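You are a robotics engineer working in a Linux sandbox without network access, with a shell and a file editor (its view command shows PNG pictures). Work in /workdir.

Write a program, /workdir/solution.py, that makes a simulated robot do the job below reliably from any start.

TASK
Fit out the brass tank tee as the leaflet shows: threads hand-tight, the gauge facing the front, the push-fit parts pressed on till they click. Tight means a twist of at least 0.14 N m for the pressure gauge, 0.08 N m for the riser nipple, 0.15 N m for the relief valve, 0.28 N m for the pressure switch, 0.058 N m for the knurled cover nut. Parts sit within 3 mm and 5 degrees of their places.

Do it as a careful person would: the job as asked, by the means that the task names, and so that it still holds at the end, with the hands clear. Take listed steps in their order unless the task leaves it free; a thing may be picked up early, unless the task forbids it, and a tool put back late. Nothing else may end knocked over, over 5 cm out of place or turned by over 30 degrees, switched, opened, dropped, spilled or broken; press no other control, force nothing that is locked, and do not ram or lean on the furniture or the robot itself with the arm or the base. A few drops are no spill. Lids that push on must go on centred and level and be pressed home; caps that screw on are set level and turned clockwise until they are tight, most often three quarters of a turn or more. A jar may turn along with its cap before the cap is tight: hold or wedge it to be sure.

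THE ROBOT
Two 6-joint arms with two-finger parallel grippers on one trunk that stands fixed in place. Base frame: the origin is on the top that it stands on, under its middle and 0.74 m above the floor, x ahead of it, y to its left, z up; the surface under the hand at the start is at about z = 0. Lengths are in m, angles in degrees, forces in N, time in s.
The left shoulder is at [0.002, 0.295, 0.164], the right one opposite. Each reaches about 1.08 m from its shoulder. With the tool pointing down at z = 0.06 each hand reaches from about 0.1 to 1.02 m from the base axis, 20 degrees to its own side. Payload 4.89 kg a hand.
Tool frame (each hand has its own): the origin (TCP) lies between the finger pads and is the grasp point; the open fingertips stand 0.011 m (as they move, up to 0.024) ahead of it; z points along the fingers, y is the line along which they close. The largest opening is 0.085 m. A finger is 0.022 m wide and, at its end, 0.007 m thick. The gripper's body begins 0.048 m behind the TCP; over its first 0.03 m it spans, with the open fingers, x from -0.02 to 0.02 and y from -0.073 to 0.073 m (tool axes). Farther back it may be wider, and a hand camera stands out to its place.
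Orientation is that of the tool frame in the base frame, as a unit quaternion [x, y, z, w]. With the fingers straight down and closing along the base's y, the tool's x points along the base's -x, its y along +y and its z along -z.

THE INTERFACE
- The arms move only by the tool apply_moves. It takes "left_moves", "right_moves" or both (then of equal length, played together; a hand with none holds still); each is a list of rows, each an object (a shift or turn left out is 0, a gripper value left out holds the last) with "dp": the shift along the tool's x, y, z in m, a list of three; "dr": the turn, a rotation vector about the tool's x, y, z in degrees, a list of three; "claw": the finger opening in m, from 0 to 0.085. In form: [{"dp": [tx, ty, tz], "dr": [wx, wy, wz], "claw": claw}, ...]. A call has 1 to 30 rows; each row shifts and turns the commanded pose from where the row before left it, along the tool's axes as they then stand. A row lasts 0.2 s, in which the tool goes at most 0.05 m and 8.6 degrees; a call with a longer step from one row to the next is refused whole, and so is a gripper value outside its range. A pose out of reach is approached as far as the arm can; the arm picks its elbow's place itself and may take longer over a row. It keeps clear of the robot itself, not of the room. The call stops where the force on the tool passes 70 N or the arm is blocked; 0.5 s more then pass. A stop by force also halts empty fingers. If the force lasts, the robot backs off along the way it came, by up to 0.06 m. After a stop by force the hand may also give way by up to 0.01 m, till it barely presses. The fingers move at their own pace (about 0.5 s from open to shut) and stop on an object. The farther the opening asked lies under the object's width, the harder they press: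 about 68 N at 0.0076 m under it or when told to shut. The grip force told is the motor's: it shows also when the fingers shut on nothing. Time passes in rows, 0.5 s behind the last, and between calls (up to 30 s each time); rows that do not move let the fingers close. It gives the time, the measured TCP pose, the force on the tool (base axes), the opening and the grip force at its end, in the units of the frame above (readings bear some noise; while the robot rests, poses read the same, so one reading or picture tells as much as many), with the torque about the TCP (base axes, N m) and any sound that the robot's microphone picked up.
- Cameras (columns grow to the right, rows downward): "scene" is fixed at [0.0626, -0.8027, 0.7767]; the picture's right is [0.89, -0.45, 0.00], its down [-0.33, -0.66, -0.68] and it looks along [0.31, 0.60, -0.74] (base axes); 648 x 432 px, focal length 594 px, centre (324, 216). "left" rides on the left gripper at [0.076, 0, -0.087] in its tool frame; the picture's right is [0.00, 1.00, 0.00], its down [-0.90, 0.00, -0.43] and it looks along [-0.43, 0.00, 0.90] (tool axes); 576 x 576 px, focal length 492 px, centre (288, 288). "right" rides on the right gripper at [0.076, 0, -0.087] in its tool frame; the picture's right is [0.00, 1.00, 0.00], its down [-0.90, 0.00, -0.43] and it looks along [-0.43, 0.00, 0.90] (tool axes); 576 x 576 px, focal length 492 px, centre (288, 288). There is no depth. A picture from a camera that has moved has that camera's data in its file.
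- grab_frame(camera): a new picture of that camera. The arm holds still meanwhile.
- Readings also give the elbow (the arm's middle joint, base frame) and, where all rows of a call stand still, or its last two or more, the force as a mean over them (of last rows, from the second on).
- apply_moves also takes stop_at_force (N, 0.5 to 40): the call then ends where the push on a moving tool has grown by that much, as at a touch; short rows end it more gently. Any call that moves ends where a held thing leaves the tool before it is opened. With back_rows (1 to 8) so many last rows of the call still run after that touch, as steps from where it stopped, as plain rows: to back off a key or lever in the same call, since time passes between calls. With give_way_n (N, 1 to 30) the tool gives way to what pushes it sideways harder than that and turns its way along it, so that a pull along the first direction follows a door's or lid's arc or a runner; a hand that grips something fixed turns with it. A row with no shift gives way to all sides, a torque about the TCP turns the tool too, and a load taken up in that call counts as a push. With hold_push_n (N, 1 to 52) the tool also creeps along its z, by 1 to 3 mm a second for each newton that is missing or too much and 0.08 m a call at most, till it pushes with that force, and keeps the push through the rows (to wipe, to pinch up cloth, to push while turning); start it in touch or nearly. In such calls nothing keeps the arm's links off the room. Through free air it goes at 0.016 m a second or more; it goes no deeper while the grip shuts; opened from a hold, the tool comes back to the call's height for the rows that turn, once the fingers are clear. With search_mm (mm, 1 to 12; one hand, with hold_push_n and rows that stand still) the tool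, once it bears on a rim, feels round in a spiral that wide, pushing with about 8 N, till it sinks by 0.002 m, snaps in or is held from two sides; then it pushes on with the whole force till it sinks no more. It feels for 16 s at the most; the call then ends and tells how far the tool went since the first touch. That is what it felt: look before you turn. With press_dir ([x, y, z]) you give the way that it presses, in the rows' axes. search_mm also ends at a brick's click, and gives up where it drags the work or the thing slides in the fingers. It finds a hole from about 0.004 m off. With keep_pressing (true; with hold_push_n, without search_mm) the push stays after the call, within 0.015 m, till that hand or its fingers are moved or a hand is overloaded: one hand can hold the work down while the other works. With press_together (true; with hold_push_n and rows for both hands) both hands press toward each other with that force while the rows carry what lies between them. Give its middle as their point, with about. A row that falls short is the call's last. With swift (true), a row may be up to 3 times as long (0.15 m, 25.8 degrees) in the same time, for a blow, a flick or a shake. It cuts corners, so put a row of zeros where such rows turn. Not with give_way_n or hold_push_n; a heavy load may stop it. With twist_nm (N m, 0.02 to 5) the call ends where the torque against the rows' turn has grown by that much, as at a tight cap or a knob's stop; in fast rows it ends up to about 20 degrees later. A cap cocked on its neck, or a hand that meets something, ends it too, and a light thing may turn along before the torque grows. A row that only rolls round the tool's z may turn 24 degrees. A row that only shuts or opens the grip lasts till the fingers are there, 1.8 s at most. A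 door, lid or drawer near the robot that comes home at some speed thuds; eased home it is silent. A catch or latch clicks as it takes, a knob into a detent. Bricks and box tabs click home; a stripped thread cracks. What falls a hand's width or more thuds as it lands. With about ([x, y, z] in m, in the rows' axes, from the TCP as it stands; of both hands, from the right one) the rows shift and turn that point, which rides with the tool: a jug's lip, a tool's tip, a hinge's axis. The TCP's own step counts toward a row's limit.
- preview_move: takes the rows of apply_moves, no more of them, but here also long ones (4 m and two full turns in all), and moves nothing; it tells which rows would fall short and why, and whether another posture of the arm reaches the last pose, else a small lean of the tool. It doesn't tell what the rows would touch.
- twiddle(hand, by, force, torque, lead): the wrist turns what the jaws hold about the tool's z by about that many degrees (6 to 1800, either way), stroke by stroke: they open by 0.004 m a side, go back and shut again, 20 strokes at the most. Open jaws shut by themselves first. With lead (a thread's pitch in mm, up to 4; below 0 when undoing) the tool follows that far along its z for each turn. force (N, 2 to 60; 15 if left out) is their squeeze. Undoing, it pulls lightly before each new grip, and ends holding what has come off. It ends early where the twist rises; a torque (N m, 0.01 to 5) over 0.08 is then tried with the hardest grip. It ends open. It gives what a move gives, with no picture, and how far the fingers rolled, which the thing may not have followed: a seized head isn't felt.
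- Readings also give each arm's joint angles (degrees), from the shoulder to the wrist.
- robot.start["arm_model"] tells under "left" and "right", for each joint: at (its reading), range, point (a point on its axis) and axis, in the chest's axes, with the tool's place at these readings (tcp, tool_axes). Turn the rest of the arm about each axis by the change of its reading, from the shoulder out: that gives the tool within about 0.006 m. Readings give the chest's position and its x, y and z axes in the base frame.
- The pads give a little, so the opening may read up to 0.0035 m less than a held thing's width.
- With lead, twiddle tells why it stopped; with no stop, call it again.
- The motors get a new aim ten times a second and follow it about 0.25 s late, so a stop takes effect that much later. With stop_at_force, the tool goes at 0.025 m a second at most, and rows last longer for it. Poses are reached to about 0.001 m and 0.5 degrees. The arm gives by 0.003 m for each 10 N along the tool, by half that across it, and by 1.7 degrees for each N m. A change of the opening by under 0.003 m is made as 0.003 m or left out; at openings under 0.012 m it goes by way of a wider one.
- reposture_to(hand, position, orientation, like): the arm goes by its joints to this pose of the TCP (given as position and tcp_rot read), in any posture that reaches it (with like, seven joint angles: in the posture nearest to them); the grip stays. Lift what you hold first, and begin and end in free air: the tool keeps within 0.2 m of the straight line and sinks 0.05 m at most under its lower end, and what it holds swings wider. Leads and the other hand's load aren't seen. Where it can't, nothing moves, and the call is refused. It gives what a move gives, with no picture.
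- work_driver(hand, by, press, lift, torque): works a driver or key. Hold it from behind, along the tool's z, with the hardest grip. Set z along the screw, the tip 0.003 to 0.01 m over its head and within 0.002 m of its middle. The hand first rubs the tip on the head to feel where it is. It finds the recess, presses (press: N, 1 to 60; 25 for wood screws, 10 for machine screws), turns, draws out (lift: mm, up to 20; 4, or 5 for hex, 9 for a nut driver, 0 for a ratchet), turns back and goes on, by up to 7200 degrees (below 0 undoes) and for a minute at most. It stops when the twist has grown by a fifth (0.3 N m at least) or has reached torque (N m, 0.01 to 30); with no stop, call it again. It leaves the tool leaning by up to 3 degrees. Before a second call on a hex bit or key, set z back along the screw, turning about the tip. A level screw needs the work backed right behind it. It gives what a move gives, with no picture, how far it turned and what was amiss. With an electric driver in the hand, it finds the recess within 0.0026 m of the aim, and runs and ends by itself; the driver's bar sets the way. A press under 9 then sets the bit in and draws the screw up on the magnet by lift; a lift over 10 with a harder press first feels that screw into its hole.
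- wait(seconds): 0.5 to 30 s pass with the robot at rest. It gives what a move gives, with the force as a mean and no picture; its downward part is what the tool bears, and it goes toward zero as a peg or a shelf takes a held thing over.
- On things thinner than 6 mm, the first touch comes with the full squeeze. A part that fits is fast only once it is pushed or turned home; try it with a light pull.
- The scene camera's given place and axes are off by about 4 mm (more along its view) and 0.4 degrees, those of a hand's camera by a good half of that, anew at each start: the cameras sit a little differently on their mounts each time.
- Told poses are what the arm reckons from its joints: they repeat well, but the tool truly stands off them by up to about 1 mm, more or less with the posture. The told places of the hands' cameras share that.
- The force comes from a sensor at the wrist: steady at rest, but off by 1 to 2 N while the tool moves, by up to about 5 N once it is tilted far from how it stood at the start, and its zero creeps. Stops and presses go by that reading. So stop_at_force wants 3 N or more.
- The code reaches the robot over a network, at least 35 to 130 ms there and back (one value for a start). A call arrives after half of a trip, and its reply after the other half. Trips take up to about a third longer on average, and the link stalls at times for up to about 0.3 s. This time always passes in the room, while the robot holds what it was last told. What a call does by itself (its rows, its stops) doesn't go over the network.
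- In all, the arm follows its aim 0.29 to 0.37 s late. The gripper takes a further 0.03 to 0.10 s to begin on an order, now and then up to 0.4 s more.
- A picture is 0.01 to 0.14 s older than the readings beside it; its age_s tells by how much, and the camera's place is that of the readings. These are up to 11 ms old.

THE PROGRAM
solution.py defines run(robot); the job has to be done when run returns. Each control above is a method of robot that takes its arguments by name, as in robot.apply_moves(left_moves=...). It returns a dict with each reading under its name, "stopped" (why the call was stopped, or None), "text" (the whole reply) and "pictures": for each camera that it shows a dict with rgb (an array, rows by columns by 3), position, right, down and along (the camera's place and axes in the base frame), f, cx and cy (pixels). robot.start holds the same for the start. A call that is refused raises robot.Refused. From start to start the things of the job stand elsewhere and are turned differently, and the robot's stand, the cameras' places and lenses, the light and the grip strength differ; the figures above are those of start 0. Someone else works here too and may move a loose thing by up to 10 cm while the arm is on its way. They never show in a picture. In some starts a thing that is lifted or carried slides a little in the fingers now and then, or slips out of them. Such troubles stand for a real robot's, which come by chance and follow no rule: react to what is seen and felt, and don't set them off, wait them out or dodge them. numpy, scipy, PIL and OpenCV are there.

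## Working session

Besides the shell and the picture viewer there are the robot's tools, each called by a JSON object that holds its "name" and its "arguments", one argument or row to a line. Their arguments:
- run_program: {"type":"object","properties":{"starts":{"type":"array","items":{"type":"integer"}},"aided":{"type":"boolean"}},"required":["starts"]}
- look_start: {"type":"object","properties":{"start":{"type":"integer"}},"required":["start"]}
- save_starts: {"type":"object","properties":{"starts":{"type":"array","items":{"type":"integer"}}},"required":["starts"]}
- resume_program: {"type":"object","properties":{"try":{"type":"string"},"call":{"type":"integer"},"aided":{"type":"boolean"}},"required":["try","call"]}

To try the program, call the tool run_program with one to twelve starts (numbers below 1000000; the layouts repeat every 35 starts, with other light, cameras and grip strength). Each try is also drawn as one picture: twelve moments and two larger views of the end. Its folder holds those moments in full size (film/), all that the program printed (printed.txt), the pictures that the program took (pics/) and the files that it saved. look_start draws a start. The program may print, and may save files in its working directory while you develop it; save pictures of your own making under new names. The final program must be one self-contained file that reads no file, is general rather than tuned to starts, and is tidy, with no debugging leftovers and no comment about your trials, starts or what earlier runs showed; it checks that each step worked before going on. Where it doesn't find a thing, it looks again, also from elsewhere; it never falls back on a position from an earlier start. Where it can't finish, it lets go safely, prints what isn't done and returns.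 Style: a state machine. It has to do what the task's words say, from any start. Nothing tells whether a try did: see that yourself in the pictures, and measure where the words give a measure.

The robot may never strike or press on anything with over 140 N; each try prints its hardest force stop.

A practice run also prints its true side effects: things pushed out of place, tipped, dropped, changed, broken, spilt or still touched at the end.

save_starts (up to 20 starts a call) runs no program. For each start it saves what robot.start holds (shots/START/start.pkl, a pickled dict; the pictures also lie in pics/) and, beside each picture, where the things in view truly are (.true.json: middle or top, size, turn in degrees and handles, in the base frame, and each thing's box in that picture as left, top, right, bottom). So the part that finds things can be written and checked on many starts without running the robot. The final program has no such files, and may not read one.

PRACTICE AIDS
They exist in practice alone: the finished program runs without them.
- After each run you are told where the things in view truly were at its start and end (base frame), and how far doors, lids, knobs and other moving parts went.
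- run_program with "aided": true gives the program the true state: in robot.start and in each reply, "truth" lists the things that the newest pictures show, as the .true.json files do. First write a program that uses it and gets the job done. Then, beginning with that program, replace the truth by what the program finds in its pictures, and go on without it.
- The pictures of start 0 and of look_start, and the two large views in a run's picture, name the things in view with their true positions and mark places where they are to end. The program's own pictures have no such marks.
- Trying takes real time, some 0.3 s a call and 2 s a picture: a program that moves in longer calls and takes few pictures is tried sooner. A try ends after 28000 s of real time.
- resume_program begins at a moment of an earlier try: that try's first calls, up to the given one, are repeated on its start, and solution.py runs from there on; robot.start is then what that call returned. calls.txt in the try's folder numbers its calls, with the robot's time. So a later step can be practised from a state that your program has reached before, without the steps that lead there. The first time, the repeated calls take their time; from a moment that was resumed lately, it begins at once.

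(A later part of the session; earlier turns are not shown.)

```bash
cd /workdir; cat src/c_arm.py src/d_motion.py
```

```text
# ---------------------------------------------------------------- the arms

CAMERA_MOUNT = np.array([[0, -0.9023, -0.4312, 0.076], [1, 0, 0, 0], [0, -0.4312, 0.9023, -0.087], [0, 0, 0, 1]])
JOINT_RANGE = np.array([[-165, -90, 8, -60, -75, -171], [165, 105, 159, 265, 75, 171]])


def fingertip(opening):
    """How far the fingertips stand ahead of the TCP."""
    return 0.024 - 0.013 * (opening / 0.085) ** 2.6


def gripper_balls(opening):
    """Balls (x, y, z, radius) that fill the gripper and its camera, in the tool frame."""
    tip, side = fingertip(opening), opening / 2
    finger = [(x, side + 0.0038, tip - z, 0.0042) for x in (-0.007, 0.007) for z in (0.004, 0.012)]
    finger += [(x, side + 0.007, tip - z, 0.0075) for x in (-0.005, 0.005) for z in (0.021, 0.033)]
    finger += [(0, side + 0.012, tip - 0.046, 0.014), (0, side / 2 + 0.034, -0.046, 0.016), (0, side / 2 + 0.034, -0.07, 0.02)]
    body = [(0, 0, -0.074, 0.028), (0, 0, -0.1, 0.042), (0, 0, -0.135, 0.042), (0.05, 0, -0.12, 0.022), (0.082, 0, -0.103, 0.028)]
    return np.array(finger + [(x, -y, z, r) for x, y, z, r in finger] + body)


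class Arm:
    """Closed-form kinematics in the elbow-up posture.

    The joints are pan, shoulder, elbow, wrist pitch, sideways lean and roll, in degrees.
    """

    # Per link: radius and number of balls; column, shoulder, upper arm, elbow, forearm, three wrist links.
    LINKS = [(0.066, 4), (0.062, 4), (0.052, 8), (0.06, 4), (0.042, 10), (0.044, 5), (0.044, 4), (0.044, 5)]

    def __init__(self, model, chest):
        point, axis = np.array(model['point']), np.array(model['axis'])
        self.foot = point[0] + chest
        self.side = axis[0, 2]
        across = (point - point[0]) @ axis[1]
        flat = point - np.outer(across, axis[1])
        self.shoulder_offset, self.elbow_offset, self.wrist_offset = across[[1, 3, 5]]
        self.upper, self.fore = np.linalg.norm(flat[3] - flat[1]), np.linalg.norm(flat[4] - flat[3])
        self.wrist = abs((point[6] - point[5]) @ axis[5])
        self.tool = abs((model['tcp'] - point[5]) @ axis[6])
        self.radii = np.concatenate([[radius] * count for radius, count in self.LINKS])
        self.link = np.repeat(np.arange(len(self.LINKS)), [count for _, count in self.LINKS])

    def joints(self, reading):
        pan, shoulder, _, elbow, pitch, lean, roll = reading
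        return np.array([self.side * pan, shoulder, elbow, pitch, self.side * (90 - lean), self.side * roll])

    def reading(self, joints):
        pan, shoulder, elbow, pitch, lean, roll = joints
        return np.array([self.side * pan, shoulder, 0, elbow, pitch, 90 - self.side * lean, self.side * roll])

    def forward(self, joints):
        """Tool poses and the centres of the links' balls for rows of joints."""
        pan, shoulder, elbow, pitch, lean, roll = np.radians(np.atleast_2d(joints)).T[:, :, None]
        out, across = np.cos(pan) * X + np.sin(pan) * Y, np.cos(pan) * Y - np.sin(pan) * X

        def along(angle):
            return np.sin(angle) * out + np.cos(angle) * Z

        bend = self.foot + self.upper * along(shoulder)
        knuckle = bend + self.fore * along(shoulder + elbow)
        ahead = along(shoulder + elbow - pitch + np.pi / 2)
        z = np.cos(lean) * along(shoulder + elbow - pitch + np.pi) + np.sin(lean) * across
        x = -np.cos(roll) * ahead - np.sin(roll) * np.cross(z, ahead)
        outer, inner, hand = (across * d for d in (self.shoulder_offset, self.elbow_offset, self.wrist_offset))
        centre = knuckle + hand + self.wrist * ahead
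        poses = np.tile(np.eye(4), (len(x), 1, 1))
        poses[:, :3] = np.stack([x, np.cross(z, x), z, centre + self.tool * z], axis=2)
        foot = self.foot + 0 * out
        ends = [(foot - 0.12 * Z, foot + 0.045 * Z), (foot + 0.3 * outer, foot + 1.14 * outer),
                ((7 * foot + bend) / 8 + outer, bend + outer), (bend + 0.2 * outer, bend + 1.1 * outer), (bend + inner, knuckle + inner),
                (knuckle - 0.1 * hand, knuckle + hand), (knuckle + hand - 0.015 * ahead, centre + 0.01 * ahead),
                (centre - 0.02 * z, centre + 0.09 * z)]
        return poses, np.concatenate([np.linspace(a, b, n, axis=1) for (a, b), (_, n) in zip(ends, self.LINKS)], axis=1)

    def solve(self, poses):
        """Joints for each pose; NaN where it is out of reach."""
        poses = np.reshape(poses, (-1, 4, 4))
        x, z = poses[:, :3, 0], poses[:, :3, 2]
        centre = poses[:, :3, 3] - self.tool * z - self.foot
        with np.errstate(invalid='ignore'):
            pan = np.arctan2(centre[:, 1], centre[:, 0]) - np.arcsin(self.wrist_offset / np.hypot(*centre[:, :2].T))
            out, across = np.c_[np.cos(pan), np.sin(pan), 0 * pan], np.c_[-np.sin(pan), np.cos(pan), 0 * pan]
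            ahead = unit(np.cross(z, across))
            knuckle = centre - self.wrist * ahead
            reach, height = (knuckle * out).sum(1), knuckle[:, 2]
            elbow = np.arccos((reach ** 2 + height ** 2 - self.upper ** 2 - self.fore ** 2) / (2 * self.upper * self.fore))
        shoulder = np.arctan2(reach, height) - np.arctan2(self.fore * np.sin(elbow), self.upper + self.fore * np.cos(elbow))
        pitch = shoulder + elbow + np.arctan2(ahead[:, 2], (ahead * out).sum(1))
        lean = np.arcsin(np.clip((z * across).sum(1), -1, 1))
        roll = np.arctan2(-(x * np.cross(z, ahead)).sum(1), -(x * ahead).sum(1))
        joints = np.degrees(np.c_[pan, shoulder, elbow, pitch, lean, roll])
        joints[:, 0] = wrap(joints[:, 0])
        joints[~((joints >= JOINT_RANGE[0]) & (joints <= JOINT_RANGE[1])).all(1)] = np.nan
        return joints


# ---------------------------------------------------------------- moving

# Kept clear at all times: the bench top, the walls, the shelf, the camera post and the arms' feet.
ROOM = [
    block('wood', 4000, 4000, (-100, 0)), block('wood', (750, 1500), 4000, 4000), block('wood', 4000, (780, 1500), 4000),
    block('wood', (612, 1500), 4000, (555, 1500)), drum('dark', 110, (0, 90), at=(-10, 0, 0)), block('dark', (-100, 74), 56, (88, 110)),
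    *Shape([drum('dark', 46, (0, 750))]).placed(shift(0.01, 0, 0.1) @ turn(Y, -14)),
    *(drum('dark', 152, (0, 45), at=(60, y, 0)) for y in (-420, 420))]
# Kept clear until the leaflet and the racks have been found.
UNSEEN = {'leaflet': block('grey', (370, 900), 1100, (0, 280)), 'left rack': block('wood', (200, 600), (0, 350), (0, 112)),
          'right rack': block('wood', (200, 600), (-600, -250), (0, 120))}
PARKING = np.array([(pan, lean, 85 - lean, 85, 0, 0) for pan in (35, 50, 20, 70, 5, 95, 125, -15) for lean in (-20, -40)], float)
SHOULDER_GAP, LINK_GAP, TRAVEL_GAP, CLOSE_GAP = 0.018, 0.008, 0.014, 0.0015


@dataclass(eq=False)
class Thing:
    """Something on the bench."""
    name: str
    shape: Shape
    pose: np.ndarray = None  # where it was last known to stand; kept clear till it is found elsewhere
    sure: bool = False       # whether it is known to be there still
    hold: np.ndarray = None  # its pose in the tool frame while it is held
    fell: np.ndarray = None  # where it left the fingers; it may then lie any way up


class Hand:
    """One arm with its gripper and camera. It keeps track of the commanded pose."""

    def __init__(self, cell, name):
        self.cell, self.name = cell, name
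        self.arm = Arm(cell.robot.start['arm_model'][name], np.array(cell.robot.start['chest position']))
        self.pose = self.measured
        self.load = None
        self.mount = np.eye(4)  # how its camera truly sits, against how it is told to
        self.clicked = False

    def reading(self, key):
        return self.cell.reply[f'{self.name}_{key}']

    @property
    def measured(self):
        pose = shift(*self.reading('position'))
        pose[:3, :3] = Rotation.from_quat(self.reading('tcp_rot')).as_matrix()
        return pose

    @property
    def joints(self):
        return self.arm.joints(self.reading('joint angles'))

    @property
    def opening(self):
        return min(self.reading('grip_width'), 0.085)

    @property
    def other(self):
        return next(hand for hand in self.cell.hands if hand is not self)

    def balls(self, joints, opening=None, hold=None):
        """Centres and radii of the balls of links, gripper and load, in this order."""
        tool = gripper_balls(self.opening if opening is None else opening)
        if hold is not None:
            shape, pose = hold
            points = apply(pose, shape.skin(0.012)[0])
            tool = np.r_[tool, np.c_[points, np.full(len(points), 0.003)]]
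        poses, links = self.arm.forward(joints)
        carried = tool[:, :3] @ poses[:, :3, :3].transpose(0, 2, 1) + poses[:, None, :3, 3]
        return np.concatenate([links, carried], axis=1), np.r_[self.arm.radii, tool[:, 3]]

    def room(self, joints, gap, opening=None, hold=None, without=(), alone=False):
        """Spare clearance beyond the shoulder at each row of joints. With alone, the other arm is taken to make way."""
        joints = np.atleast_2d(joints)
        spare = np.full(len(joints), -1.0)
        valid = ~np.isnan(joints).any(1)
        if not valid.any():
            return spare
        centres, radii = self.balls(joints[valid], opening, hold)
        link = np.r_[self.arm.link, np.full(len(radii) - len(self.arm.link), 8)]
        padded = radii + np.where(link < 8, LINK_GAP, gap)
        moving, outer, inner = link > 0, link >= 5, link <= 2
        things = self.cell.obstacles(*without).distances(centres[:, link > 1].reshape(-1, 3)).min(0)
        gaps = [things.reshape(len(centres), -1) - padded[link > 1]]
        others, other_radii = self.other.balls(self.other.joints)
        count = (self.other.arm.link == 0).sum() if alone else len(other_radii)
        pairs = [(moving, others[:, :count], other_radii[:count] + 0.012), (outer, centres[:, inner], radii[inner] + 0.012),
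                 (link == 8, centres[:, link == 4], radii[link == 4] + 0.01)]
        for mine, theirs, their_radii in pairs:
            apart = np.linalg.norm(centres[:, mine, None] - theirs[:, None], axis=3)
            gaps.append((apart - their_radii).min(2) - padded[mine])
        spare[valid] = np.concatenate(gaps, axis=1).min(1)
        return spare

    def can_pan(self, joints):
        """Whether the shoulder housing clears everything on the way round to these joints."""
        links = self.arm.forward(np.linspace(self.joints, joints, 30))[1][:, self.arm.link == 1]
        spare = self.cell.obstacles().distances(links.reshape(-1, 3)).min(0).reshape(30, -1).min(1)
        return spare.min() >= min(Arm.LINKS[1][0] + SHOULDER_GAP, spare[0] - 0.001)

    def send(self, rows, **options):
        reply = self.cell.call('apply_moves', **{f'{self.name}_moves': rows}, **options)
        self.clicked |= 'heard: snap' in reply['text']
        if self.load and ('left the tool' in (reply['stopped'] or '') or self.opening < 0.004):
            thing, self.load, self.pose = self.load, None, self.measured
            thing.sure, thing.hold, thing.fell = False, None, self.pose[:3, 3]
            raise Setback(f'the {thing.name} slipped out of the fingers')
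        return reply['stopped']

    def follow(self, poses, **options):
        """Run through poses, one a row. Returns why it was stopped, or None."""
        for first in range(0, len(poses), 28):
            rows = []
            for pose in poses[first:first + 28]:
                step = inverse(self.pose) @ pose
                rows.append({'dp': step[:3, 3].tolist(), 'dr': rotation_vector(step).tolist()})
                self.pose = pose
            stopped = self.send(rows + [{}] * (not options), **options)
            error = deviation(self.pose, self.measured)
            astray = np.linalg.norm(error[:3]) > 0.003 or np.linalg.norm(error[3:]) > 1.5
            if stopped or 'hold_push_n' in options:
                self.pose = self.measured
            elif not options:
                self.pose = self.pose @ nudge(error * (1.0 if astray else 0.3))
            if stopped:
                return stopped
        return None

    def line(self, pose, stride=0.03, sweep=6.0, **options):
        return self.follow(between(self.pose, pose, stride, sweep), **options)

    def grip(self, opening):
        self.send([{'claw': float(np.clip(opening, 0, 0.085))}])

    def swing(self, *stations):
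        """Rows of joints through the stations, spaced to suit the rows of a move."""
        path = []
        for start, end in zip(stations, stations[1:]):
            if np.abs(end - start).max() < 0.2:
                continue
            poses = self.arm.forward(np.linspace(start, end, 13))[0]
            stride = np.linalg.norm(np.diff(poses[:, :3, 3], axis=0), axis=1).max()
            sweep = Rotation.from_matrix(poses[:-1, :3, :3].transpose(0, 2, 1) @ poses[1:, :3, :3]).magnitude().max()
            count = int(12 * max(stride / 0.035, np.degrees(sweep) / 7.5)) + 1
            path.append(np.linspace(start, end, count + 1)[1:])
        return path

    def raised(self, joints, height):
        pose = self.arm.forward(joints)[0][0]
        lifted = self.arm.solve(shift(z=max(0.0, height - pose[2, 3])) @ pose)[0]
        return joints if np.isnan(lifted).any() else lifted

    def route(self, goal, alone=False):
        """Legs of a free way to the goal joints: direct, over the top, or where detours grown from both ends meet."""
        ends, hold = np.array([self.joints, goal]), self.load and (self.load.shape, self.load.hold)
        at_ends = self.room(ends, TRAVEL_GAP, hold=hold, alone=alone) - 0.001
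        if at_ends[1] < -0.03 or not self.can_pan(goal):
            return None

        def free(*stations):
            path = np.concatenate([stations[:1], *self.swing(*stations)])
            least = np.minimum(0, (at_ends + 0.0005 * np.abs(path[:, None] - ends).max(2)).min(1))
            return (self.room(path, TRAVEL_GAP, hold=hold, alone=alone) >= least).all() and all(map(self.can_pan, stations))

        trees, dice = [[[end]] for end in ends], self.cell.dice
        for height in (0.0, 0.2, 0.28, 0.36, 0.44):
            out, back = ([end, self.raised(end, height)] for end in ends)
            if free(*out, *back[::-1]):
                return self.swing(*out, *back[::-1])
            for tree, branch in zip(trees, (out, back)):
                tree += [branch] * bool(free(*branch))
        for side in (0, 1) * 150:
            branch = trees[side][dice.integers(len(trees[side]))]
            step = dice.normal(size=6) * [20, 15, 18, 12, 8, 30]
            branch = [*branch, np.clip(branch[-1] + step + np.eye(6)[3] * step[1:3].sum(), *JOINT_RANGE)]
            if free(*branch[-2:]):
                trees[side].append(branch)
                meeting = min(trees[1 - side], key=lambda other: np.linalg.norm((other[-1] - branch[-1])[:3]))
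                if free(branch[-1], meeting[-1]):
                    return self.swing(*(meeting + branch[::-1] if side else branch + meeting[::-1]))
        return None

    @property
    def parking(self):
        places = PARKING * [-self.arm.side, 1, 1, 1, 1, 1]
        return places[self.room(places, TRAVEL_GAP) > 0]

    def unfold(self):
        """Bring an arm that stands in another posture into the elbow-up one."""
        for joints in self.parking:
            if np.abs(self.arm.solve(self.measured)[0] - self.joints).max() < 5:
                return
            pose = self.arm.forward(joints)[0][0]
            with suppress(Setback):
                self.cell.call('reposture_to', hand=self.name, position=pose[:3, 3].tolist(), like=self.arm.reading(joints).tolist(),
                               orientation=Rotation.from_matrix(pose[:3, :3]).as_quat().tolist())
                self.pose = self.measured

    def park(self, worth=lambda joints: 0):
        for goal in sorted(self.parking, key=worth, reverse=True):
            legs = self.route(goal)
            if legs is not None:
                return self.run(legs)

    def make_way(self, spots, radii):
        """Park this arm clear of the balls that the other one needs."""
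        def spare(joints):
            centres, own = self.balls(joints)
            moving = slice((self.arm.link == 0).sum(), None)
            return min((np.linalg.norm(centres[0, moving, None] - spots, axis=2) - radii - own[moving, None]).min(), 0.1)

        if spare(self.joints) < 0.05:
            self.park(spare)

    def run(self, legs):
        for leg in legs:
            poses = self.arm.forward(leg)[0]
            stopped = self.follow(np.r_[between(self.pose, poses[0], 0.045, 8.0), poses[1:]])
            if stopped or np.linalg.norm(self.pose[:3, 3] - poses[-1, :3, 3]) > 0.006:
                raise Setback(f'the {self.name} arm did not get there: {stopped}')

    def travel(self, pose, then=(), sight=np.empty((0, 3))):
        """Go to a pose through free air, once the other arm is clear of it, of the poses in then and of a line of sight."""
        joints = self.arm.solve(np.array([pose, *then]))
        if np.isnan(joints[0]).any():
            raise Setback(f'out of reach of the {self.name} arm')
        legs = self.route(joints[0], alone=True)
        if legs is not None:
            centres, radii = self.balls(np.concatenate([joints[~np.isnan(joints[:, 0])], *(leg[::2] for leg in legs)]))
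            self.other.make_way(np.r_[centres.reshape(-1, 3), sight], np.r_[np.tile(radii, len(centres)), np.zeros(len(sight))])
            legs = self.route(joints[0])
        if legs is None:
            raise Setback(f'no free way for the {self.name} arm')
        self.run(legs)


class Cell:
    """The robot, its latest readings and what is known of the bench."""

    def __init__(self, robot):
        self.robot, self.reply = robot, robot.start
        self.dice = np.random.default_rng(0)
        self.things = {name: Thing(name, shape) for name, shape in SHAPES.items()}
        self.hands = [Hand(self, 'left'), Hand(self, 'right')]

    def call(self, tool, **arguments):
        try:
            self.reply = {**self.reply, **getattr(self.robot, tool)(**arguments)}
        except self.robot.Refused as refusal:
            raise Setback(f'{tool} was refused: {refusal}') from None
        return self.reply

    def scenery(self, *without):
        """All that is known to stand on the bench."""
        known = [t for t in self.things.values() if t.pose is not None and t.hold is None and t not in without]
        return Shape(ROOM + [solid for thing in known for solid in thing.shape.placed(thing.pose)])

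    def obstacles(self, *without):
        unseen = [solid for name, solid in UNSEEN.items() if self.things[name].pose is None]
        return Shape(self.scenery(*without).solids + unseen)
```

```bash
cd /workdir; cat src/e_vision.py src/f_plan.py
```

```text
# ---------------------------------------------------------------- seeing

# Spans of lightness, blueness and redness, as logarithms relative to the bench's wood.
TINTS = {
    'brass': ((-2.2, 0.3), (-2.0, -0.3), (-0.2, 0.55)),
    'grey': ((-1.4, 0.6), (0.14, 0.6), (-0.3, 0.0)),
    'dark': ((-4.0, -0.7), (0.05, 0.7), (-0.35, 0.08)),
    'blue': ((-3.0, 0.1), (0.52, 2.0), (-1.0, 0.05)),
    'red': ((-2.2, 0.1), (-0.7, 0.3), (0.55, 1.5)),
}
# How far a fit may be expected to move a pose: along x, y, z in m and about them in degrees.
UPRIGHT = (0.01, 0.01, 0.0001, 0.05, 0.05, 15)
TIPPED = (0.01, 0.01, 0.001, 6, 6, 15)
MOUNTING = (0.002, 0.002, 0.004, 0.3, 0.3, 0.3)
HINT, SURE = 0.27, 0.42  # likenesses: worth a closer look, and taken as found


def sample(image, pixels):
    flat = np.asarray(pixels, np.float32).reshape(-1, 2)
    rows = np.resize(flat, (-(-len(flat) // 1024), 1024, 2))
    values = cv2.remap(image, rows, None, cv2.INTER_LINEAR, borderMode=cv2.BORDER_REPLICATE)
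    return values.reshape(-1, *image.shape[2:])[:len(flat)].reshape(pixels.shape[:-1] + image.shape[2:])


class View:
    """What a hand's camera can see while its arm has the given joints."""

    def __init__(self, hand, joints):
        lens = hand.cell.robot.start['pictures'][hand.name]
        self.focal, self.centre = lens['f'], np.array([lens['cx'], lens['cy']]) - 0.5
        self.hand, self.told = hand, hand.arm.forward(joints)[0][0] @ CAMERA_MOUNT
        self.balls, self.radii = hand.balls(joints)

    @property
    def pose(self):
        return self.told @ self.hand.mount

    @property
    def eye(self):
        return self.pose[:3, 3]

    def project(self, points):
        local = (points - self.eye) @ self.pose[:3, :3]
        return local[..., :2] / np.maximum(local[..., 2:], 1e-3) * self.focal + self.centre

    def frames(self, pixels):
        return (np.abs(pixels - self.centre) < self.centre - 4).all(-1)

    def shows(self, points, others, margin=-0.0004):
        """Whether points lie in the picture, hidden neither by the robot nor by other things."""
        balls, radii, rays = self.balls[0] - self.eye, self.radii + 0.0015, points - self.eye
        along = unit(rays) @ balls.T
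        inside = radii ** 2 - (balls ** 2).sum(1) + along ** 2
        enter = along - np.sqrt(np.abs(inside))
        hidden = (inside > 0) & (enter > 0.02) & (enter < np.linalg.norm(rays, axis=1)[:, None])
        return self.frames(self.project(points)) & ~hidden.any(1) & others.in_sight(self.eye, points, -margin)


class Picture(View):
    """A picture from a hand's camera as the robot stands now."""

    def __init__(self, hand, data=None):
        super().__init__(hand, hand.joints)
        data = data or hand.cell.call('grab_frame', camera=hand.name)['pictures'][hand.name]
        self.image = cv2.GaussianBlur(data['rgb'].astype(np.float32), (0, 0), 0.6)
        self.told = shift(*data['position'])
        self.told[:3, :3] = Rotation.from_matrix(np.c_[data['right'], data['down'], data['along']]).as_matrix()
        balls, radii = hand.other.balls(hand.other.joints)
        self.balls, self.radii = np.concatenate([self.balls, balls], axis=1), np.r_[self.radii, radii]

    @cached_property
    def tints(self):
        """For each colour, how well each pixel fits it, from 0 to 1. Glare passes for brass."""
        smooth = cv2.GaussianBlur(self.image, (0, 0), 0.8)
        red, green, blue = np.log(smooth + 8).transpose(2, 0, 1)
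        traits = np.stack([(red + green) / 2, blue - (red + green) / 2, red - green], axis=2)
        wood = traits[(np.abs(traits[..., 1:] - [-0.38, 0.17]) < [0.2, 0.15]).all(2)]
        if len(wood):
            traits -= np.median(wood[wood[:, 0] >= np.median(wood[:, 0])], axis=0)
        traits[..., 1] += np.interp(traits[..., 0], (-2.0, -0.5, 0.0, 0.3), (0.25, 0, 0, -0.35)) * (traits[..., 1] < 0.05)
        maps = {}
        for name, spans in TINTS.items():
            low, high = np.float32(spans).T
            maps[name] = np.clip(0.5 + (np.minimum(traits - low, high - traits) / np.float32([0.4, 0.16, 0.1])).min(2), 0, 1)
        glare = np.clip(np.maximum((smooth[..., 0] - 234) / 18, (traits[..., 0] - 0.18) / 0.12), 0, 0.8)
        maps['brass'] = cv2.morphologyEx(np.maximum(maps['brass'], glare), cv2.MORPH_CLOSE, np.ones((3, 3)))
        return maps

    def spots(self, colour, height, spacing):
        """Grid points at a height on which the picture shows a colour."""
        pixels = 2.0 * np.argwhere(self.tints[colour][::2, ::2] > 0.7)[:, ::-1]
        rays = np.c_[(pixels - self.centre) / self.focal, np.ones(len(pixels))] @ self.pose[:3, :3].T
        rays = rays[unit(rays)[:, 2] < -0.25]
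        points = self.eye + rays * (height - self.eye[2]) / rays[:, 2:]
        return np.unique(np.round(points * [1, 1, 0] / spacing), axis=0) * spacing + height * Z

    def colouring(self, shape, poses, others=None):
        """How well the colours agree with a shape at each pose, up to 1; its colour all around it counts against it."""
        total, weight = np.zeros(len(poses)), np.full(len(poses), 1e-9)
        views = np.einsum('nji,nj->ni', poses[:, :3, :3], self.eye - poses[:, :3, 3]) - shape.middle
        bearing = (views @ BEARINGS.T).argmax(1)
        for colour in shape.looks.keys() & TINTS.keys():
            points, normals, showing = shape.looks[colour]
            # Upright faces mirror the bench, which spoils a grey.
            facing = showing[bearing] * (np.clip(poses[:, 2, :3] @ normals.T, 0.15, 1) if colour == 'grey' else 1)
            placed = points @ poses[:, :3, :3].transpose(0, 2, 1) + poses[:, None, :3, 3]
            pixels = self.project(placed)
            shown = self.frames(pixels) if others is None else self.shows(placed.reshape(-1, 3), others).reshape(facing.shape)
            damping = np.sqrt(facing.sum(1) + 2)
            total += (facing * shown * (2 * sample(self.tints[colour], pixels) - 1)).sum(1) / damping
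            weight += (facing * np.where(shown, 1, 0.5)).sum(1) / damping
        centres = poses[:, :3, :3] @ shape.middle + poses[:, :3, 3]
        ring = self.project(centres[:, None] + 0.7 * shape.size * RING[::4, :2] @ self.pose[:3, :2].T)
        return total / weight - 0.6 * (sample(self.tints[shape.colour], ring) * self.frames(ring)).mean(1)

    def outline(self, shape, pose, others):
        """The points and directions of a shape's edges that the picture shows."""
        distance = np.linalg.norm(apply(pose, shape.middle) - self.eye)
        points, ways = shape.outline(apply(inverse(pose), self.eye), max(3 * distance / self.focal, shape.size / 120))
        points, ways = apply(pose, points), ways @ pose[:3, :3].T
        shown = self.shows(points, others)
        return points[shown], ways[shown]

    def edges(self, points, ways, reach):
        """For each point of an outline: its normal in the picture, the offset to a real edge, and that edge's contrast."""
        pixels = self.project(points)
        along = unit(self.project(points + 1e-4 * ways) - pixels)
        normals = along[:, ::-1] * [1, -1]
        offsets = np.arange(-reach - 1.5, reach + 1.6, 0.5)
        line = pixels[:, None] + normals[:, None] * offsets[:, None]
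        profile = sum(sample(self.image, line + k * along[:, None]) for k in (-1, 0, 1)) / 3
        slope = np.linalg.norm(profile[:, 4:] - profile[:, :-4], axis=2)
        before, here, after, offsets = slope[:, :-2], slope[:, 1:-1], slope[:, 2:], offsets[3:-3]
        contrast = here / (profile[:, 3:-3].mean(2) + 25) * ((here > before) & (here >= after))
        best = np.arange(len(points)), (np.sqrt(contrast) * np.exp(-(offsets / reach) ** 2)).argmax(1)
        finer = 0.25 * (before - after)[best] / np.minimum((before - 2 * here + after)[best], -1e-6)
        return normals, offsets[best[1]] + np.clip(finer, -0.25, 0.25), contrast[best]

    def leverage(self, points, normals, frame):
        """Pixels that outline points move along their normals for a unit of each of a frame's six freedoms."""
        moved = [apply(frame @ nudge(step) @ inverse(frame), points) for step in 1e-4 * np.eye(6)]
        return ((self.project(np.array(moved)) - self.project(points)) * normals).sum(2).T / 1e-4

    def support(self, shape, pose, others):
        """The share of a shape's outline on which the picture has an edge."""
        points, ways = self.outline(shape, pose, others)
        if len(points) < 12:
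            return 0.0
        _, offsets, contrast = self.edges(points, ways, 4)
        return np.mean(np.exp(-(offsets / 1.5) ** 2) * np.clip(contrast / 0.15, 0, 1))

    def likeness(self, shape, pose, others):
        """How surely the picture shows a shape at a pose, by colours and edges, from 0 to 1."""
        return np.sqrt(max(self.colouring(shape, pose[None], others)[0] + 0.25, 0) / 1.25) * self.support(shape, pose, others)

    def confirms(self, shape, pose, others):
        """Whether a shape shows where it is expected, even if in shade or glare."""
        return self.likeness(shape, pose, others) > HINT or self.support(shape, pose, others) > 0.5


def fit(shape, pose, pictures, others, spread, slack, axes=np.eye(4), calibrate=False):
    """Move a shape, by up to about slack, till its outline lies on edges; with calibrate, the camera's mount too."""
    frame = shift(*apply(pose, shape.middle) - axes[:3, 3]) @ axes
    hand, state, fitted = pictures[0].hand, np.zeros(12), pose
    stiffness = np.diag(1 / np.r_[spread, MOUNTING if calibrate else np.full(6, 1e-9)] ** 2)
    state[6:] = calibrate * deviation(np.eye(4), hand.mount)
    widest = slack * pictures[0].focal / np.linalg.norm(frame[:3, 3] - pictures[0].eye)
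    for reach in np.geomspace(max(widest, 4), 2.5, 6):
        rows, offsets, weights = [], [], []
        for picture in pictures:
            points, ways = picture.outline(shape, fitted, others)
            if len(points):
                normals, offset, contrast = picture.edges(points, ways, reach)
                rows.append(np.c_[picture.leverage(points, normals, frame), -picture.leverage(points, normals, picture.pose)])
                offsets.append(offset)
                weights.append(np.clip(contrast / 0.25, 0, 1) * min(1, 60 / len(points)))
        if not rows:
            break
        rows, offsets, weights, step = np.concatenate(rows), np.concatenate(offsets), np.concatenate(weights), np.zeros(12)
        for _ in range(6):
            weighted = rows.T * weights / (1 + ((offsets - rows @ step) / (0.3 * reach)) ** 2) ** 2
            step = np.linalg.solve(weighted @ rows + stiffness, weighted @ offsets - stiffness @ state)
        state += step
        fitted = frame @ nudge(state[:6]) @ inverse(frame) @ pose
        if calibrate:
            hand.mount = nudge(state[6:])
    return fitted @ turn(Z, -deviation(pose, fitted)[5]) if shape.plain else fitted


def refit(shape, pose, picture, others, spread, slack, axes=np.eye(4)):
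    """The better of a narrow and a wide fit."""
    fits = [fit(shape, pose, [picture], others, spread, reach, axes) for reach in (slack / 4, slack)]
    return max(fits, key=lambda fitted: picture.likeness(shape, fitted, others))


def spun(shape, pose, picture, others, spread):
    """A sided shape turned about its axis, and end for end if it lies, to where it fits best."""
    middle = shift(z=shape.middle[2])
    ends = [np.eye(4)] + [middle @ turn(X, 180) @ inverse(middle)] * int(abs(pose[2, 2]) < 0.3)
    poses = np.array([pose @ end @ turn(Z, yaw) for end in ends for yaw in range(0, 360, 6)])
    lowest = (poses[:, 2, :3] @ shape.corners.T).min(1) + poses[:, 2, 3]
    best = (picture.colouring(shape, poses) - (lowest < -0.004)).argmax()
    return max(pose, fit(shape, poses[best], [picture], others, spread, 0.003), key=lambda p: picture.likeness(shape, p, others))


def guesses(shape, rests, yaws, picture, others, allowed):
    """Rough poses at which the colours of a picture agree with a shape in one of its rests."""
    spacing, anchor = min(shape.size / 9, 0.015), shape.looks[shape.colour][0].mean(0)
    poses = []
    for rest in rests:
        spots = picture.spots(shape.colour, apply(rest, anchor)[2], spacing)
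        spots = spots[allowed(spots)]
        spots = spots[picture.shows(spots, others, 0.004)]
        for yaw in (0,) if shape.plain and abs(rest[2, 2]) > 0.99 else yaws:
            turned = turn(Z, yaw) @ rest
            poses.append(np.tile(turned, (len(spots), 1, 1)))
            poses[-1][:, :3, 3] += spots - apply(turned, anchor)
    poses = np.concatenate(poses)
    if not len(poses):
        return []
    scores = np.concatenate([picture.colouring(shape, poses[k:k + 2000]) for k in range(0, len(poses), 2000)])
    centres, rough = poses[:, :3, :3] @ anchor + poses[:, :3, 3], []
    for _ in range(5):
        if scores.max() < -0.15:
            break
        here = np.flatnonzero(np.linalg.norm(centres - centres[scores.argmax()], axis=1) < min(shape.size, 0.1) / 2)
        here = here[np.argsort(-scores[here])]
        firsts = np.sort(np.unique(poses[here, 2, :3].round(2), axis=0, return_index=True)[1])
        rough += list(poses[here[firsts[:2 + len(rests) // 4]]])
        scores[here] = -1
    for index, pose in enumerate(rough):
        for scale in (1, 1, 0.5, 0.3):
            centre, steps = shift(*apply(pose, anchor)), scale * NEIGHBOURS * [spacing / 2, spacing / 2, 0.4 * (yaws[1] - yaws[0])]
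            near = np.array([shift(x, y) @ centre @ turn(Z, yaw) @ inverse(centre) @ pose for x, y, yaw in steps])
            rough[index] = pose = near[picture.colouring(shape, near).argmax()]
    return rough


def sightings(shape, poses, picture, others):
    """Rough poses fitted to the edges of a picture: (likeness, pose), the best first."""
    found = []
    for pose in poses:
        spread = UPRIGHT if abs(pose[2, 2]) > 0.99 else TIPPED
        pose = refit(shape, pose, picture, others, spread, min(shape.size / 6, 0.022))
        pose = spun(shape, pose, picture, others, spread) if shape.sided else pose
        if np.percentile(others.distances(apply(pose, shape.skin(shape.size / 12)[0])).min(0), 10) > -0.003:
            found.append((picture.likeness(shape, pose, others), pose))
    return sorted(found, key=lambda sighting: -sighting[0])


# ---------------------------------------------------------------- choosing grips and places

APPROACH = 0.085


@dataclass
class Plan:
    """Which hand takes a part how, and where to: its seat if final, else a free spot. With no width, shut fingers shove it."""
    hand: Hand
    grip: np.ndarray
    width: float
    goal: np.ndarray
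    final: bool


def grasp(height, yaw, lean=0.0, back=0.0):
    """A tool pose in a part's frame: aimed at its axis at a height, leaning about the closing line."""
    return shift(z=height) @ turn(Z, yaw) @ turn(Y, lean) @ DOWN @ shift(z=-back)


def opened(width):
    return width and min(0.085, width + 0.018)


def enfolds(shape, handle, grip):
    """Whether the open fingers pass round a part, and meet nothing over or under the handle as they shut."""
    apart = np.array([abs(solid.pose[2, 3] - handle.height) > np.abs(solid.pose[2, :3]) @ solid.half for solid in shape.solids])
    wide, shut = (shape.distances(apply(grip, balls[:, :3])) - balls[:, 3]
                  for balls in (gripper_balls(opened(handle.width)), gripper_balls(handle.width + 0.004)))
    return wide.min() > 0.001 and (shut[apart] > 0).all()


def clear_approach(hand, pose, width, thing):
    """Whether the open hand can come along its fingers to pose, shut to a width there and leave upward."""
    poses = np.array([pose, pose @ shift(z=-0.03), shift(z=0.05) @ pose, pose @ shift(z=-APPROACH), shift(z=APPROACH) @ pose])
    joints = hand.arm.solve(poses)
    if np.isnan(joints).any() or np.ptp(joints, axis=0).max() > 60:
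        return False
    return (all(hand.room(rows, CLOSE_GAP, opening, None, [thing], alone=True).min() >= 0
                for rows, opening in ((joints, opened(width)), (joints[0], width))) and hand.can_pan(joints[0]))


def strain(hand, poses):
    """How awkward poses are for an arm: folded, stretched, leaning, rolled near its limit, or close to the other's column."""
    joints = hand.arm.solve(poses).T
    crowding = np.maximum(0, 0.4 - np.linalg.norm(poses[:, :2, 3] - hand.other.arm.foot[:2], axis=1))
    return ((joints[2] - 105) / 35) ** 2 + (joints[5] / 140) ** 4 + (joints[4] / 40) ** 2 + 20 * crowding


def fitting_plans(cell, step, seat):
    """Grips from above that serve both to pick the upright part and to fit it, best first."""
    thing, handle, found = cell.things[step.part], step.handles[0], []
    for lean in range(-30, 31, 10) if thing.pose[2, 2] > 0.97 else ():
        yaws = np.array(step.jaws or np.arange(0, 360, 15) - heading(thing.pose))
        grips = np.array([grasp(handle.height, yaw, lean, step.hold - handle.height) for yaw in yaws])
        for hand in cell.hands if lean == 0 or enfolds(thing.shape, handle, grips[0]) else ():
            spare = hand.room(hand.arm.solve(shift(z=0.012) @ thing.pose @ grips), 0, opened(step.width), None, [thing], alone=True)
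            for spin in range(0, 360, step.repeat or 45):
                goal = seat @ turn(Z, spin)
                costs = strain(hand, thing.pose @ grips) + 2 * strain(hand, goal @ grips) + abs(lean) / 3 - 200 * np.minimum(spare, 0.012)
                costs += 5 * (step.joint == 'thread') * (hand.arm.solve(goal @ grips)[:, 5] > 140)
                found += [(costs[k], Plan(hand, grips[k], step.width, goal, True), yaws[k]) for k in np.flatnonzero((spare > 0) & (costs < 99))]
    for _, plan, yaw in sorted(found, key=lambda option: option[0]):
        over = shift(z=0.012) @ plan.goal
        if all(clear_approach(plan.hand, pose, step.width, thing) for pose in (thing.pose @ plan.grip, over @ plan.grip, over @ grasp(step.hold, yaw))):
            yield plan


def free_spots(cell, thing):
    """Bare places on the bench that an arm reaches with ease, the roomiest and nearest first."""
    spots = apply(cell.things['tee'].pose, list(product(np.arange(-0.2, 0.31, 0.05), np.arange(-0.55, 0.56, 0.05), [0.0])))
    space = cell.obstacles(thing).distances(spots + 0.03 * Z)[1:].min(0)
    radius = np.min([np.linalg.norm(spots - hand.arm.foot * [1, 1, 0], axis=1) for hand in cell.hands], axis=0)
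    worth = np.minimum(space, 0.14) - 0.1 * np.linalg.norm(spots - thing.pose[:3, 3], axis=1)
    return [spots[k] for k in np.argsort(-worth) if space[k] > 0.085 and 0.3 < radius[k] < 0.6]


def bench_grips(shape, step, rest, next_rest):
    """Grips that point down and clear both the bench and the part in two of its rests: (grip, width), best first."""
    up, found = np.array([rest[2], next_rest[2]]), []
    level = np.degrees(np.arctan2(up[0, 1], up[0, 0])) + np.array([0, 180])
    for rank, handle in enumerate(step.handles):
        balls = np.r_[gripper_balls(opened(handle.width)), gripper_balls(handle.width)]
        for yaw, lean in product(handle.jaws or (level if abs(up[0, 2]) < 0.9 else range(0, 360, 20)), range(-180, 180, 10)):
            slopes = up[:, :3] @ grasp(handle.height, yaw, lean)[:3, 1:3]
            if slopes[:, 1].max() > -0.4 or np.abs(slopes[:, 0]).max() > 0.6:
                continue
            for back in np.arange(0.002, 0.027, 0.001):
                grip = grasp(handle.height, yaw, lean, back)
                over_bench = apply(grip, balls[:, :3]) @ up[:, :3].T + up[:, 3] - balls[:, 3:]
                if over_bench.min() > CLOSE_GAP + 0.0003 and enfolds(shape, handle, grip):
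                    found.append((np.arccos(-slopes[:, 1].clip(-1)) ** 2 @ [2, 1] + 0.3 * rank + 20 * back, grip, handle.width))
                    break
    return [option[1:] for option in sorted(found, key=lambda option: option[0])]


def moving_plans(cell, step):
    """Grips that bring a part to a free spot: upright if that can be, else less head down, else as it lies."""
    thing, spots = cell.things[step.part], free_spots(cell, cell.things[step.part])[:30]
    upright, *others = sorted(thing.shape.rests, key=lambda rest: -rest[2, 2])
    halfway = [rest for rest in others if thing.pose[2, 2] < -0.3 < rest[2, 2]]
    for rest in [upright, *halfway, shift(*-thing.pose[:2, 3]) @ thing.pose]:
        centred = shift(*-apply(rest, thing.shape.middle)[:2]) @ rest
        places = np.array([shift(*spot) @ turn(Z, spin) @ centred for spot in spots for spin in range(0, 360, 30)]).reshape(-1, 4, 4)
        # A part that is left lying has to be within reach of the grip that stands it up.
        sequels = [] if rest is upright else [grip for grip, _ in bench_grips(thing.shape, step, rest, upright)[:2]]
        picks = [(rank / 8 + strain(hand, np.array([thing.pose @ grip]))[0], hand, grip, width)
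                 for rank, (grip, width) in enumerate(bench_grips(thing.shape, step, thing.pose, rest)) for hand in cell.hands]
        for _, hand, grip, width in sorted((pick for pick in picks if pick[0] < 99), key=lambda pick: pick[0]):
            if not clear_approach(hand, thing.pose @ grip, width, thing):
                continue
            costs = strain(hand, places @ grip) + np.arange(len(places)) / 120 + cell.dice.random(len(places))
            for place in places[np.argsort(costs)[:min(60, np.isfinite(costs).sum())]]:
                onward = (clear_approach(either, place @ sequel, width, thing) for either, sequel in product(cell.hands, sequels))
                if clear_approach(hand, place @ grip, width, thing) and (not sequels or any(onward)):
                    yield Plan(hand, grip, width, place, False)
                    break


def shoving_plans(cell, thing):
    """Strokes that slide a part out of a tight spot, to where it has more room and is easier to reach."""
    others, skin = cell.obstacles(thing), apply(thing.pose, thing.shape.skin(thing.shape.size / 8)[0])
    middle, (bottom, top), found = skin.mean(0) * [1, 1, 0], np.percentile(skin[:, 2], (0, 100)), []
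    tools = np.array([grasp(0.65 * bottom + 0.35 * top, yaw, lean, fingertip(0)) for yaw in range(0, 360, 15) for lean in range(-45, 46, 15)])
    swept = np.concatenate([gripper_balls(0) - [0, 0, back, 0] for back in (0, 0.02, 0.04)])
    centres = np.array([apply(tool, swept[:, :3]) for tool in tools])
    for way, length in product(RING[::2] * [1, 1, 0], (0.05, 0.1)):
        space = [others.distances(skin + 0.002 * Z + share * length * way)[1:].min() for share in np.linspace(0, 1, 6)]
        if min(space) < min(space[0] - 0.001, 0.005) or not on_bench(cell, middle[None] + (length + 0.05) * way)[0]:
            continue
        ahead = np.where(centres[..., 2] - swept[:, 3] < top, centres @ way + swept[:, 3], 0).max(1)
        stroke, starts = shift(*length * way), tools.copy()
        starts[:, :3, 3] += middle - np.outer(((middle - skin) @ way).max() + ahead + 0.003, way)
        ease = np.nanmin([30, *(strain(hand, (stroke @ shift(*middle) @ grasp(0.04, 0))[None])[0] for hand in cell.hands)])
        for hand in cell.hands:
            costs = strain(hand, starts) + 2 * ease + 200 * (ahead - min(space[-1], 0.05)) - 5 * starts[:, 2, 2] ** 2
            clear = hand.room(hand.arm.solve(starts), CLOSE_GAP, 0, None, [thing], alone=True) >= 0
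            found += [(costs[k], hand, starts[k], stroke) for k in np.flatnonzero(clear)]
    for _, hand, start, stroke in sorted(found, key=lambda option: option[0]):
        if all(clear_approach(hand, pose, 0, thing) for pose in (start, *between(start, stroke @ start, 0.025, 1))):
            yield Plan(hand, inverse(thing.pose) @ start, 0, stroke @ thing.pose, False)
```

```bash
cd /workdir; cat src/g_find.py
```

```text
# ---------------------------------------------------------------- finding

ANY_WAY, FACING = range(0, 360, 20), range(-30, 31, 10)


def look(cell, points, distance, others, hands=None, yaws=range(0, 360, 30), avoid=()):
    """A picture from a place that shows as many of the points as can be, and not from the places in avoid."""
    target, options = points.mean(0), []
    scales = (1.0, 1.35) if distance < 0.4 else (1.0, 0.8)
    for hand in hands or cell.hands:
        stances = [*product(yaws, (10, -10, -25, 28), scales), *product(yaws, (-70, -50, 28), (1.1, 1.9) if distance < 0.25 else ())]
        turns = [turn(Z, yaw) @ DOWN @ turn(Y, tilt) @ CAMERA_MOUNT for yaw, tilt, _ in stances]
        poses = [shift(*target) @ shift(*-camera[:3, 3]) @ camera @ shift(z=-distance * stance[2]) @ inverse(CAMERA_MOUNT)
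                 for camera, stance in zip(turns, stances)]
        joints = hand.arm.solve(np.array(poses))
        for index in np.flatnonzero(hand.room(joints, TRAVEL_GAP, alone=True) >= 0):
            view, (_, tilt, scale) = View(hand, joints[index]), stances[index]
            shown = view.shows(points, others, 0.002).mean()
            effort = np.abs(joints[index] - hand.joints) @ [1, 0.5, 0.5, 0.3, 0.3, 0.2] + 300 * np.linalg.norm(target - hand.arm.foot)
            stale = sum(np.linalg.norm(view.eye - eye) < 0.5 * distance for eye in avoid)
            if shown > 0:
                options.append((shown - effort / 1500 - abs(tilt) / 300 - 0.4 * abs(scale - 1) - 0.4 * stale, view, joints[index]))
    options.sort(key=lambda option: -option[0])
    for _, view, joints in islice((option for option in options if option[1].hand.can_pan(option[2])), 8):
        with suppress(Setback):
            view.hand.travel(view.told @ inverse(CAMERA_MOUNT), sight=np.linspace(view.eye, target, 12))
            return Picture(view.hand)
    return None


def on_bench(cell, points):
    tee = cell.things['tee'].pose
    flat = points[:, :2] if tee is None else apply(inverse(tee), points)[:, :2]
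    low, high = ((0.0, -0.7), (0.75, 0.7)) if tee is None else BENCH
    return ((flat > low) & (flat < high)).all(1)


def sweep(cell, near, distance, album):
    """The album's pictures, then new ones till all the bench that can be seen has been, outward from near."""
    unseen = np.array(list(product(np.arange(-0.1, 0.71, 0.03), np.arange(-0.9, 0.9, 0.03), [0.012])))
    unseen = unseen[on_bench(cell, unseen) & (cell.scenery().distances(unseen)[1:].min(0) > 0.008)]
    for index in range(len(album) + 30):
        if index >= len(album):
            if not len(unseen):
                return
            apart = np.linalg.norm(unseen[:, None] - unseen, axis=2)
            worth = np.exp(-(apart / (0.4 * distance)) ** 2).sum(1) ** 0.5 / (0.3 + np.linalg.norm(unseen - near, axis=1))
            apart = apart[worth.argmax()]
            picture = look(cell, unseen[apart < 0.45 * distance], distance, cell.scenery())
            unseen = unseen[apart > (0.04 if picture else 0.1)]
            if picture is None:
                continue
            album.append(picture)
        picture = album[min(index, len(album) - 1)]
        yield picture
        near_enough = np.linalg.norm(unseen - picture.eye, axis=1) < 1.35 * distance
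        unseen = unseen[~(near_enough & picture.shows(unseen, cell.scenery(), 0.012))]


def around(shape, pose):
    return [shift(*step) @ pose for step in NEIGHBOURS[::3] * min(shape.size / 25, 0.015)]


def locate(cell, thing, rests, yaws=ANY_WAY, shape=None, album=None, distances=(0.52, 0.33)):
    """Find a thing: its last place and pictures of the bench give hints, and a close look at each hint decides.

    Returns the picture that decided.
    """
    shape, others, refuted = shape or thing.shape, cell.scenery(thing), []
    near = thing.fell if thing.fell is not None else thing.pose[:3, 3] if thing.pose is not None else 0.35 * X

    def seen(picture, *hints):
        rough = guesses(shape, rests, yaws, picture, others, lambda points: on_bench(cell, points))
        return sightings(shape, [*hints, *rough], picture, others)

    def hints():
        if thing.pose is not None:
            yield SURE, thing.pose
        for distance, pictures in zip(distances, ([] if album is None else album, [])):
            for picture in sweep(cell, near, distance, pictures):
                yield from seen(picture)

    for likeness, pose in hints():
        centre, eyes = apply(pose, shape.middle), []
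        if likeness < HINT or sum(np.linalg.norm(centre - spot) < 0.015 for spot in refuted) >= 1 + (likeness > SURE):
            continue
        refuted.append(centre)
        while likeness > HINT and len(eyes) < 3:
            points = apply(pose, shape.skin(shape.size / 7)[0])
            close = look(cell, points[points[:, 2] > 0.004], np.clip(1.15 * shape.size, 0.22, 0.6), others, avoid=eyes)
            if close is None and likeness > SURE and thing.pose is None:
                thing.pose = pose
                raise Setback(f'the {thing.name} cannot be seen from close by')
            hint, (likeness, pose) = pose, (close and seen(close, *around(shape, pose)) or [(0, None)])[0]
            if likeness > SURE and np.linalg.norm(apply(pose, shape.middle) - apply(hint, shape.middle)) < 0.015:
                thing.pose, thing.sure = pose, True
                return close
            eyes.append(close and close.eye)
    raise Setback(f'the {thing.name} was not found')


def calibrate(hand):
    """Learn how a hand's camera sits from pictures of the tee taken all round it. Returns the tee's pose."""
    cell, tee = hand.cell, hand.cell.things['tee']
    others, pictures = cell.scenery(tee), []
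    points = apply(tee.pose @ shift(y=-0.04 * hand.arm.side, z=0.078), 0.02 * RING[::8] * [1, 4, 0])
    for yaw, distance in zip((0, 90, 180, 270), (0.21, 0.34, 0.21, 0.24)):
        pictures.append(look(cell, points, distance, others, [hand], (yaw, yaw - 20, yaw + 20)))
    pictures, pose = [picture for picture in pictures if picture], tee.pose
    if len(pictures) >= 3:
        for slack in (0.006, 0.002):
            pose = fit(tee.shape, pose, pictures, others, UPRIGHT, slack, calibrate=True)
        if np.median([picture.support(tee.shape, pose, others) for picture in pictures]) > SURE:
            return pose
    hand.mount = np.eye(4)
    raise Setback(f'the {hand.name} camera could not be checked on the tee')


def loaded_rack(name):
    colour, slots = RACKS[name]
    return Shape(SHAPES[name].solids + [solid for part, slot in slots.items() for solid in SHAPES[part].placed(slot)], colour)


def survey(cell, album):
    """Find the tee, the leaflet and the racks with their parts."""
    things, level = cell.things, [np.eye(4)]
    for name in ('tee', 'leaflet'):
        if not things[name].sure:
            locate(cell, things[name], level, FACING, album=album)
    for name, (_, slots) in RACKS.items():
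        if not things[name].sure:
            locate(cell, things[name], level, FACING, loaded_rack(name), album)
        for part, slot in slots.items():
            things[part].pose, things[part].sure = things[name].pose @ slot, True
    poses = [calibrate(hand) for hand in cell.hands]
    things['tee'].pose = poses[0] @ nudge(deviation(*poses) / 2)


def usual_rests(thing):
    """How a part may be found: standing, or lying if it is apt to; any way up once it has fallen."""
    rests = thing.shape.rests
    return rests if thing.fell is not None else rests[:6] if thing.shape.sided else rests[:1]


def track(cell, thing, hand):
    """Check in a new picture that a thing is still where it was, and better its pose."""
    picture, others, shape = Picture(hand), cell.scenery(thing), thing.shape
    spread = UPRIGHT if abs(thing.pose[2, 2]) > 0.99 else TIPPED
    pose = refit(shape, thing.pose, picture, others, spread, 0.006)
    if picture.likeness(shape, pose, others) < SURE:
        fits = [fit(shape, start, [picture], others, spread, 0.002) for start in around(shape, thing.pose)]
        pose = max(pose, *fits, key=lambda fitted: picture.likeness(shape, fitted, others) + 0.3 * picture.support(shape, fitted, others))
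    if not picture.confirms(shape, pose, others):
        thing.sure = False
        raise Setback(f'the {thing.name} is no longer where it was')
    thing.pose = pose
```

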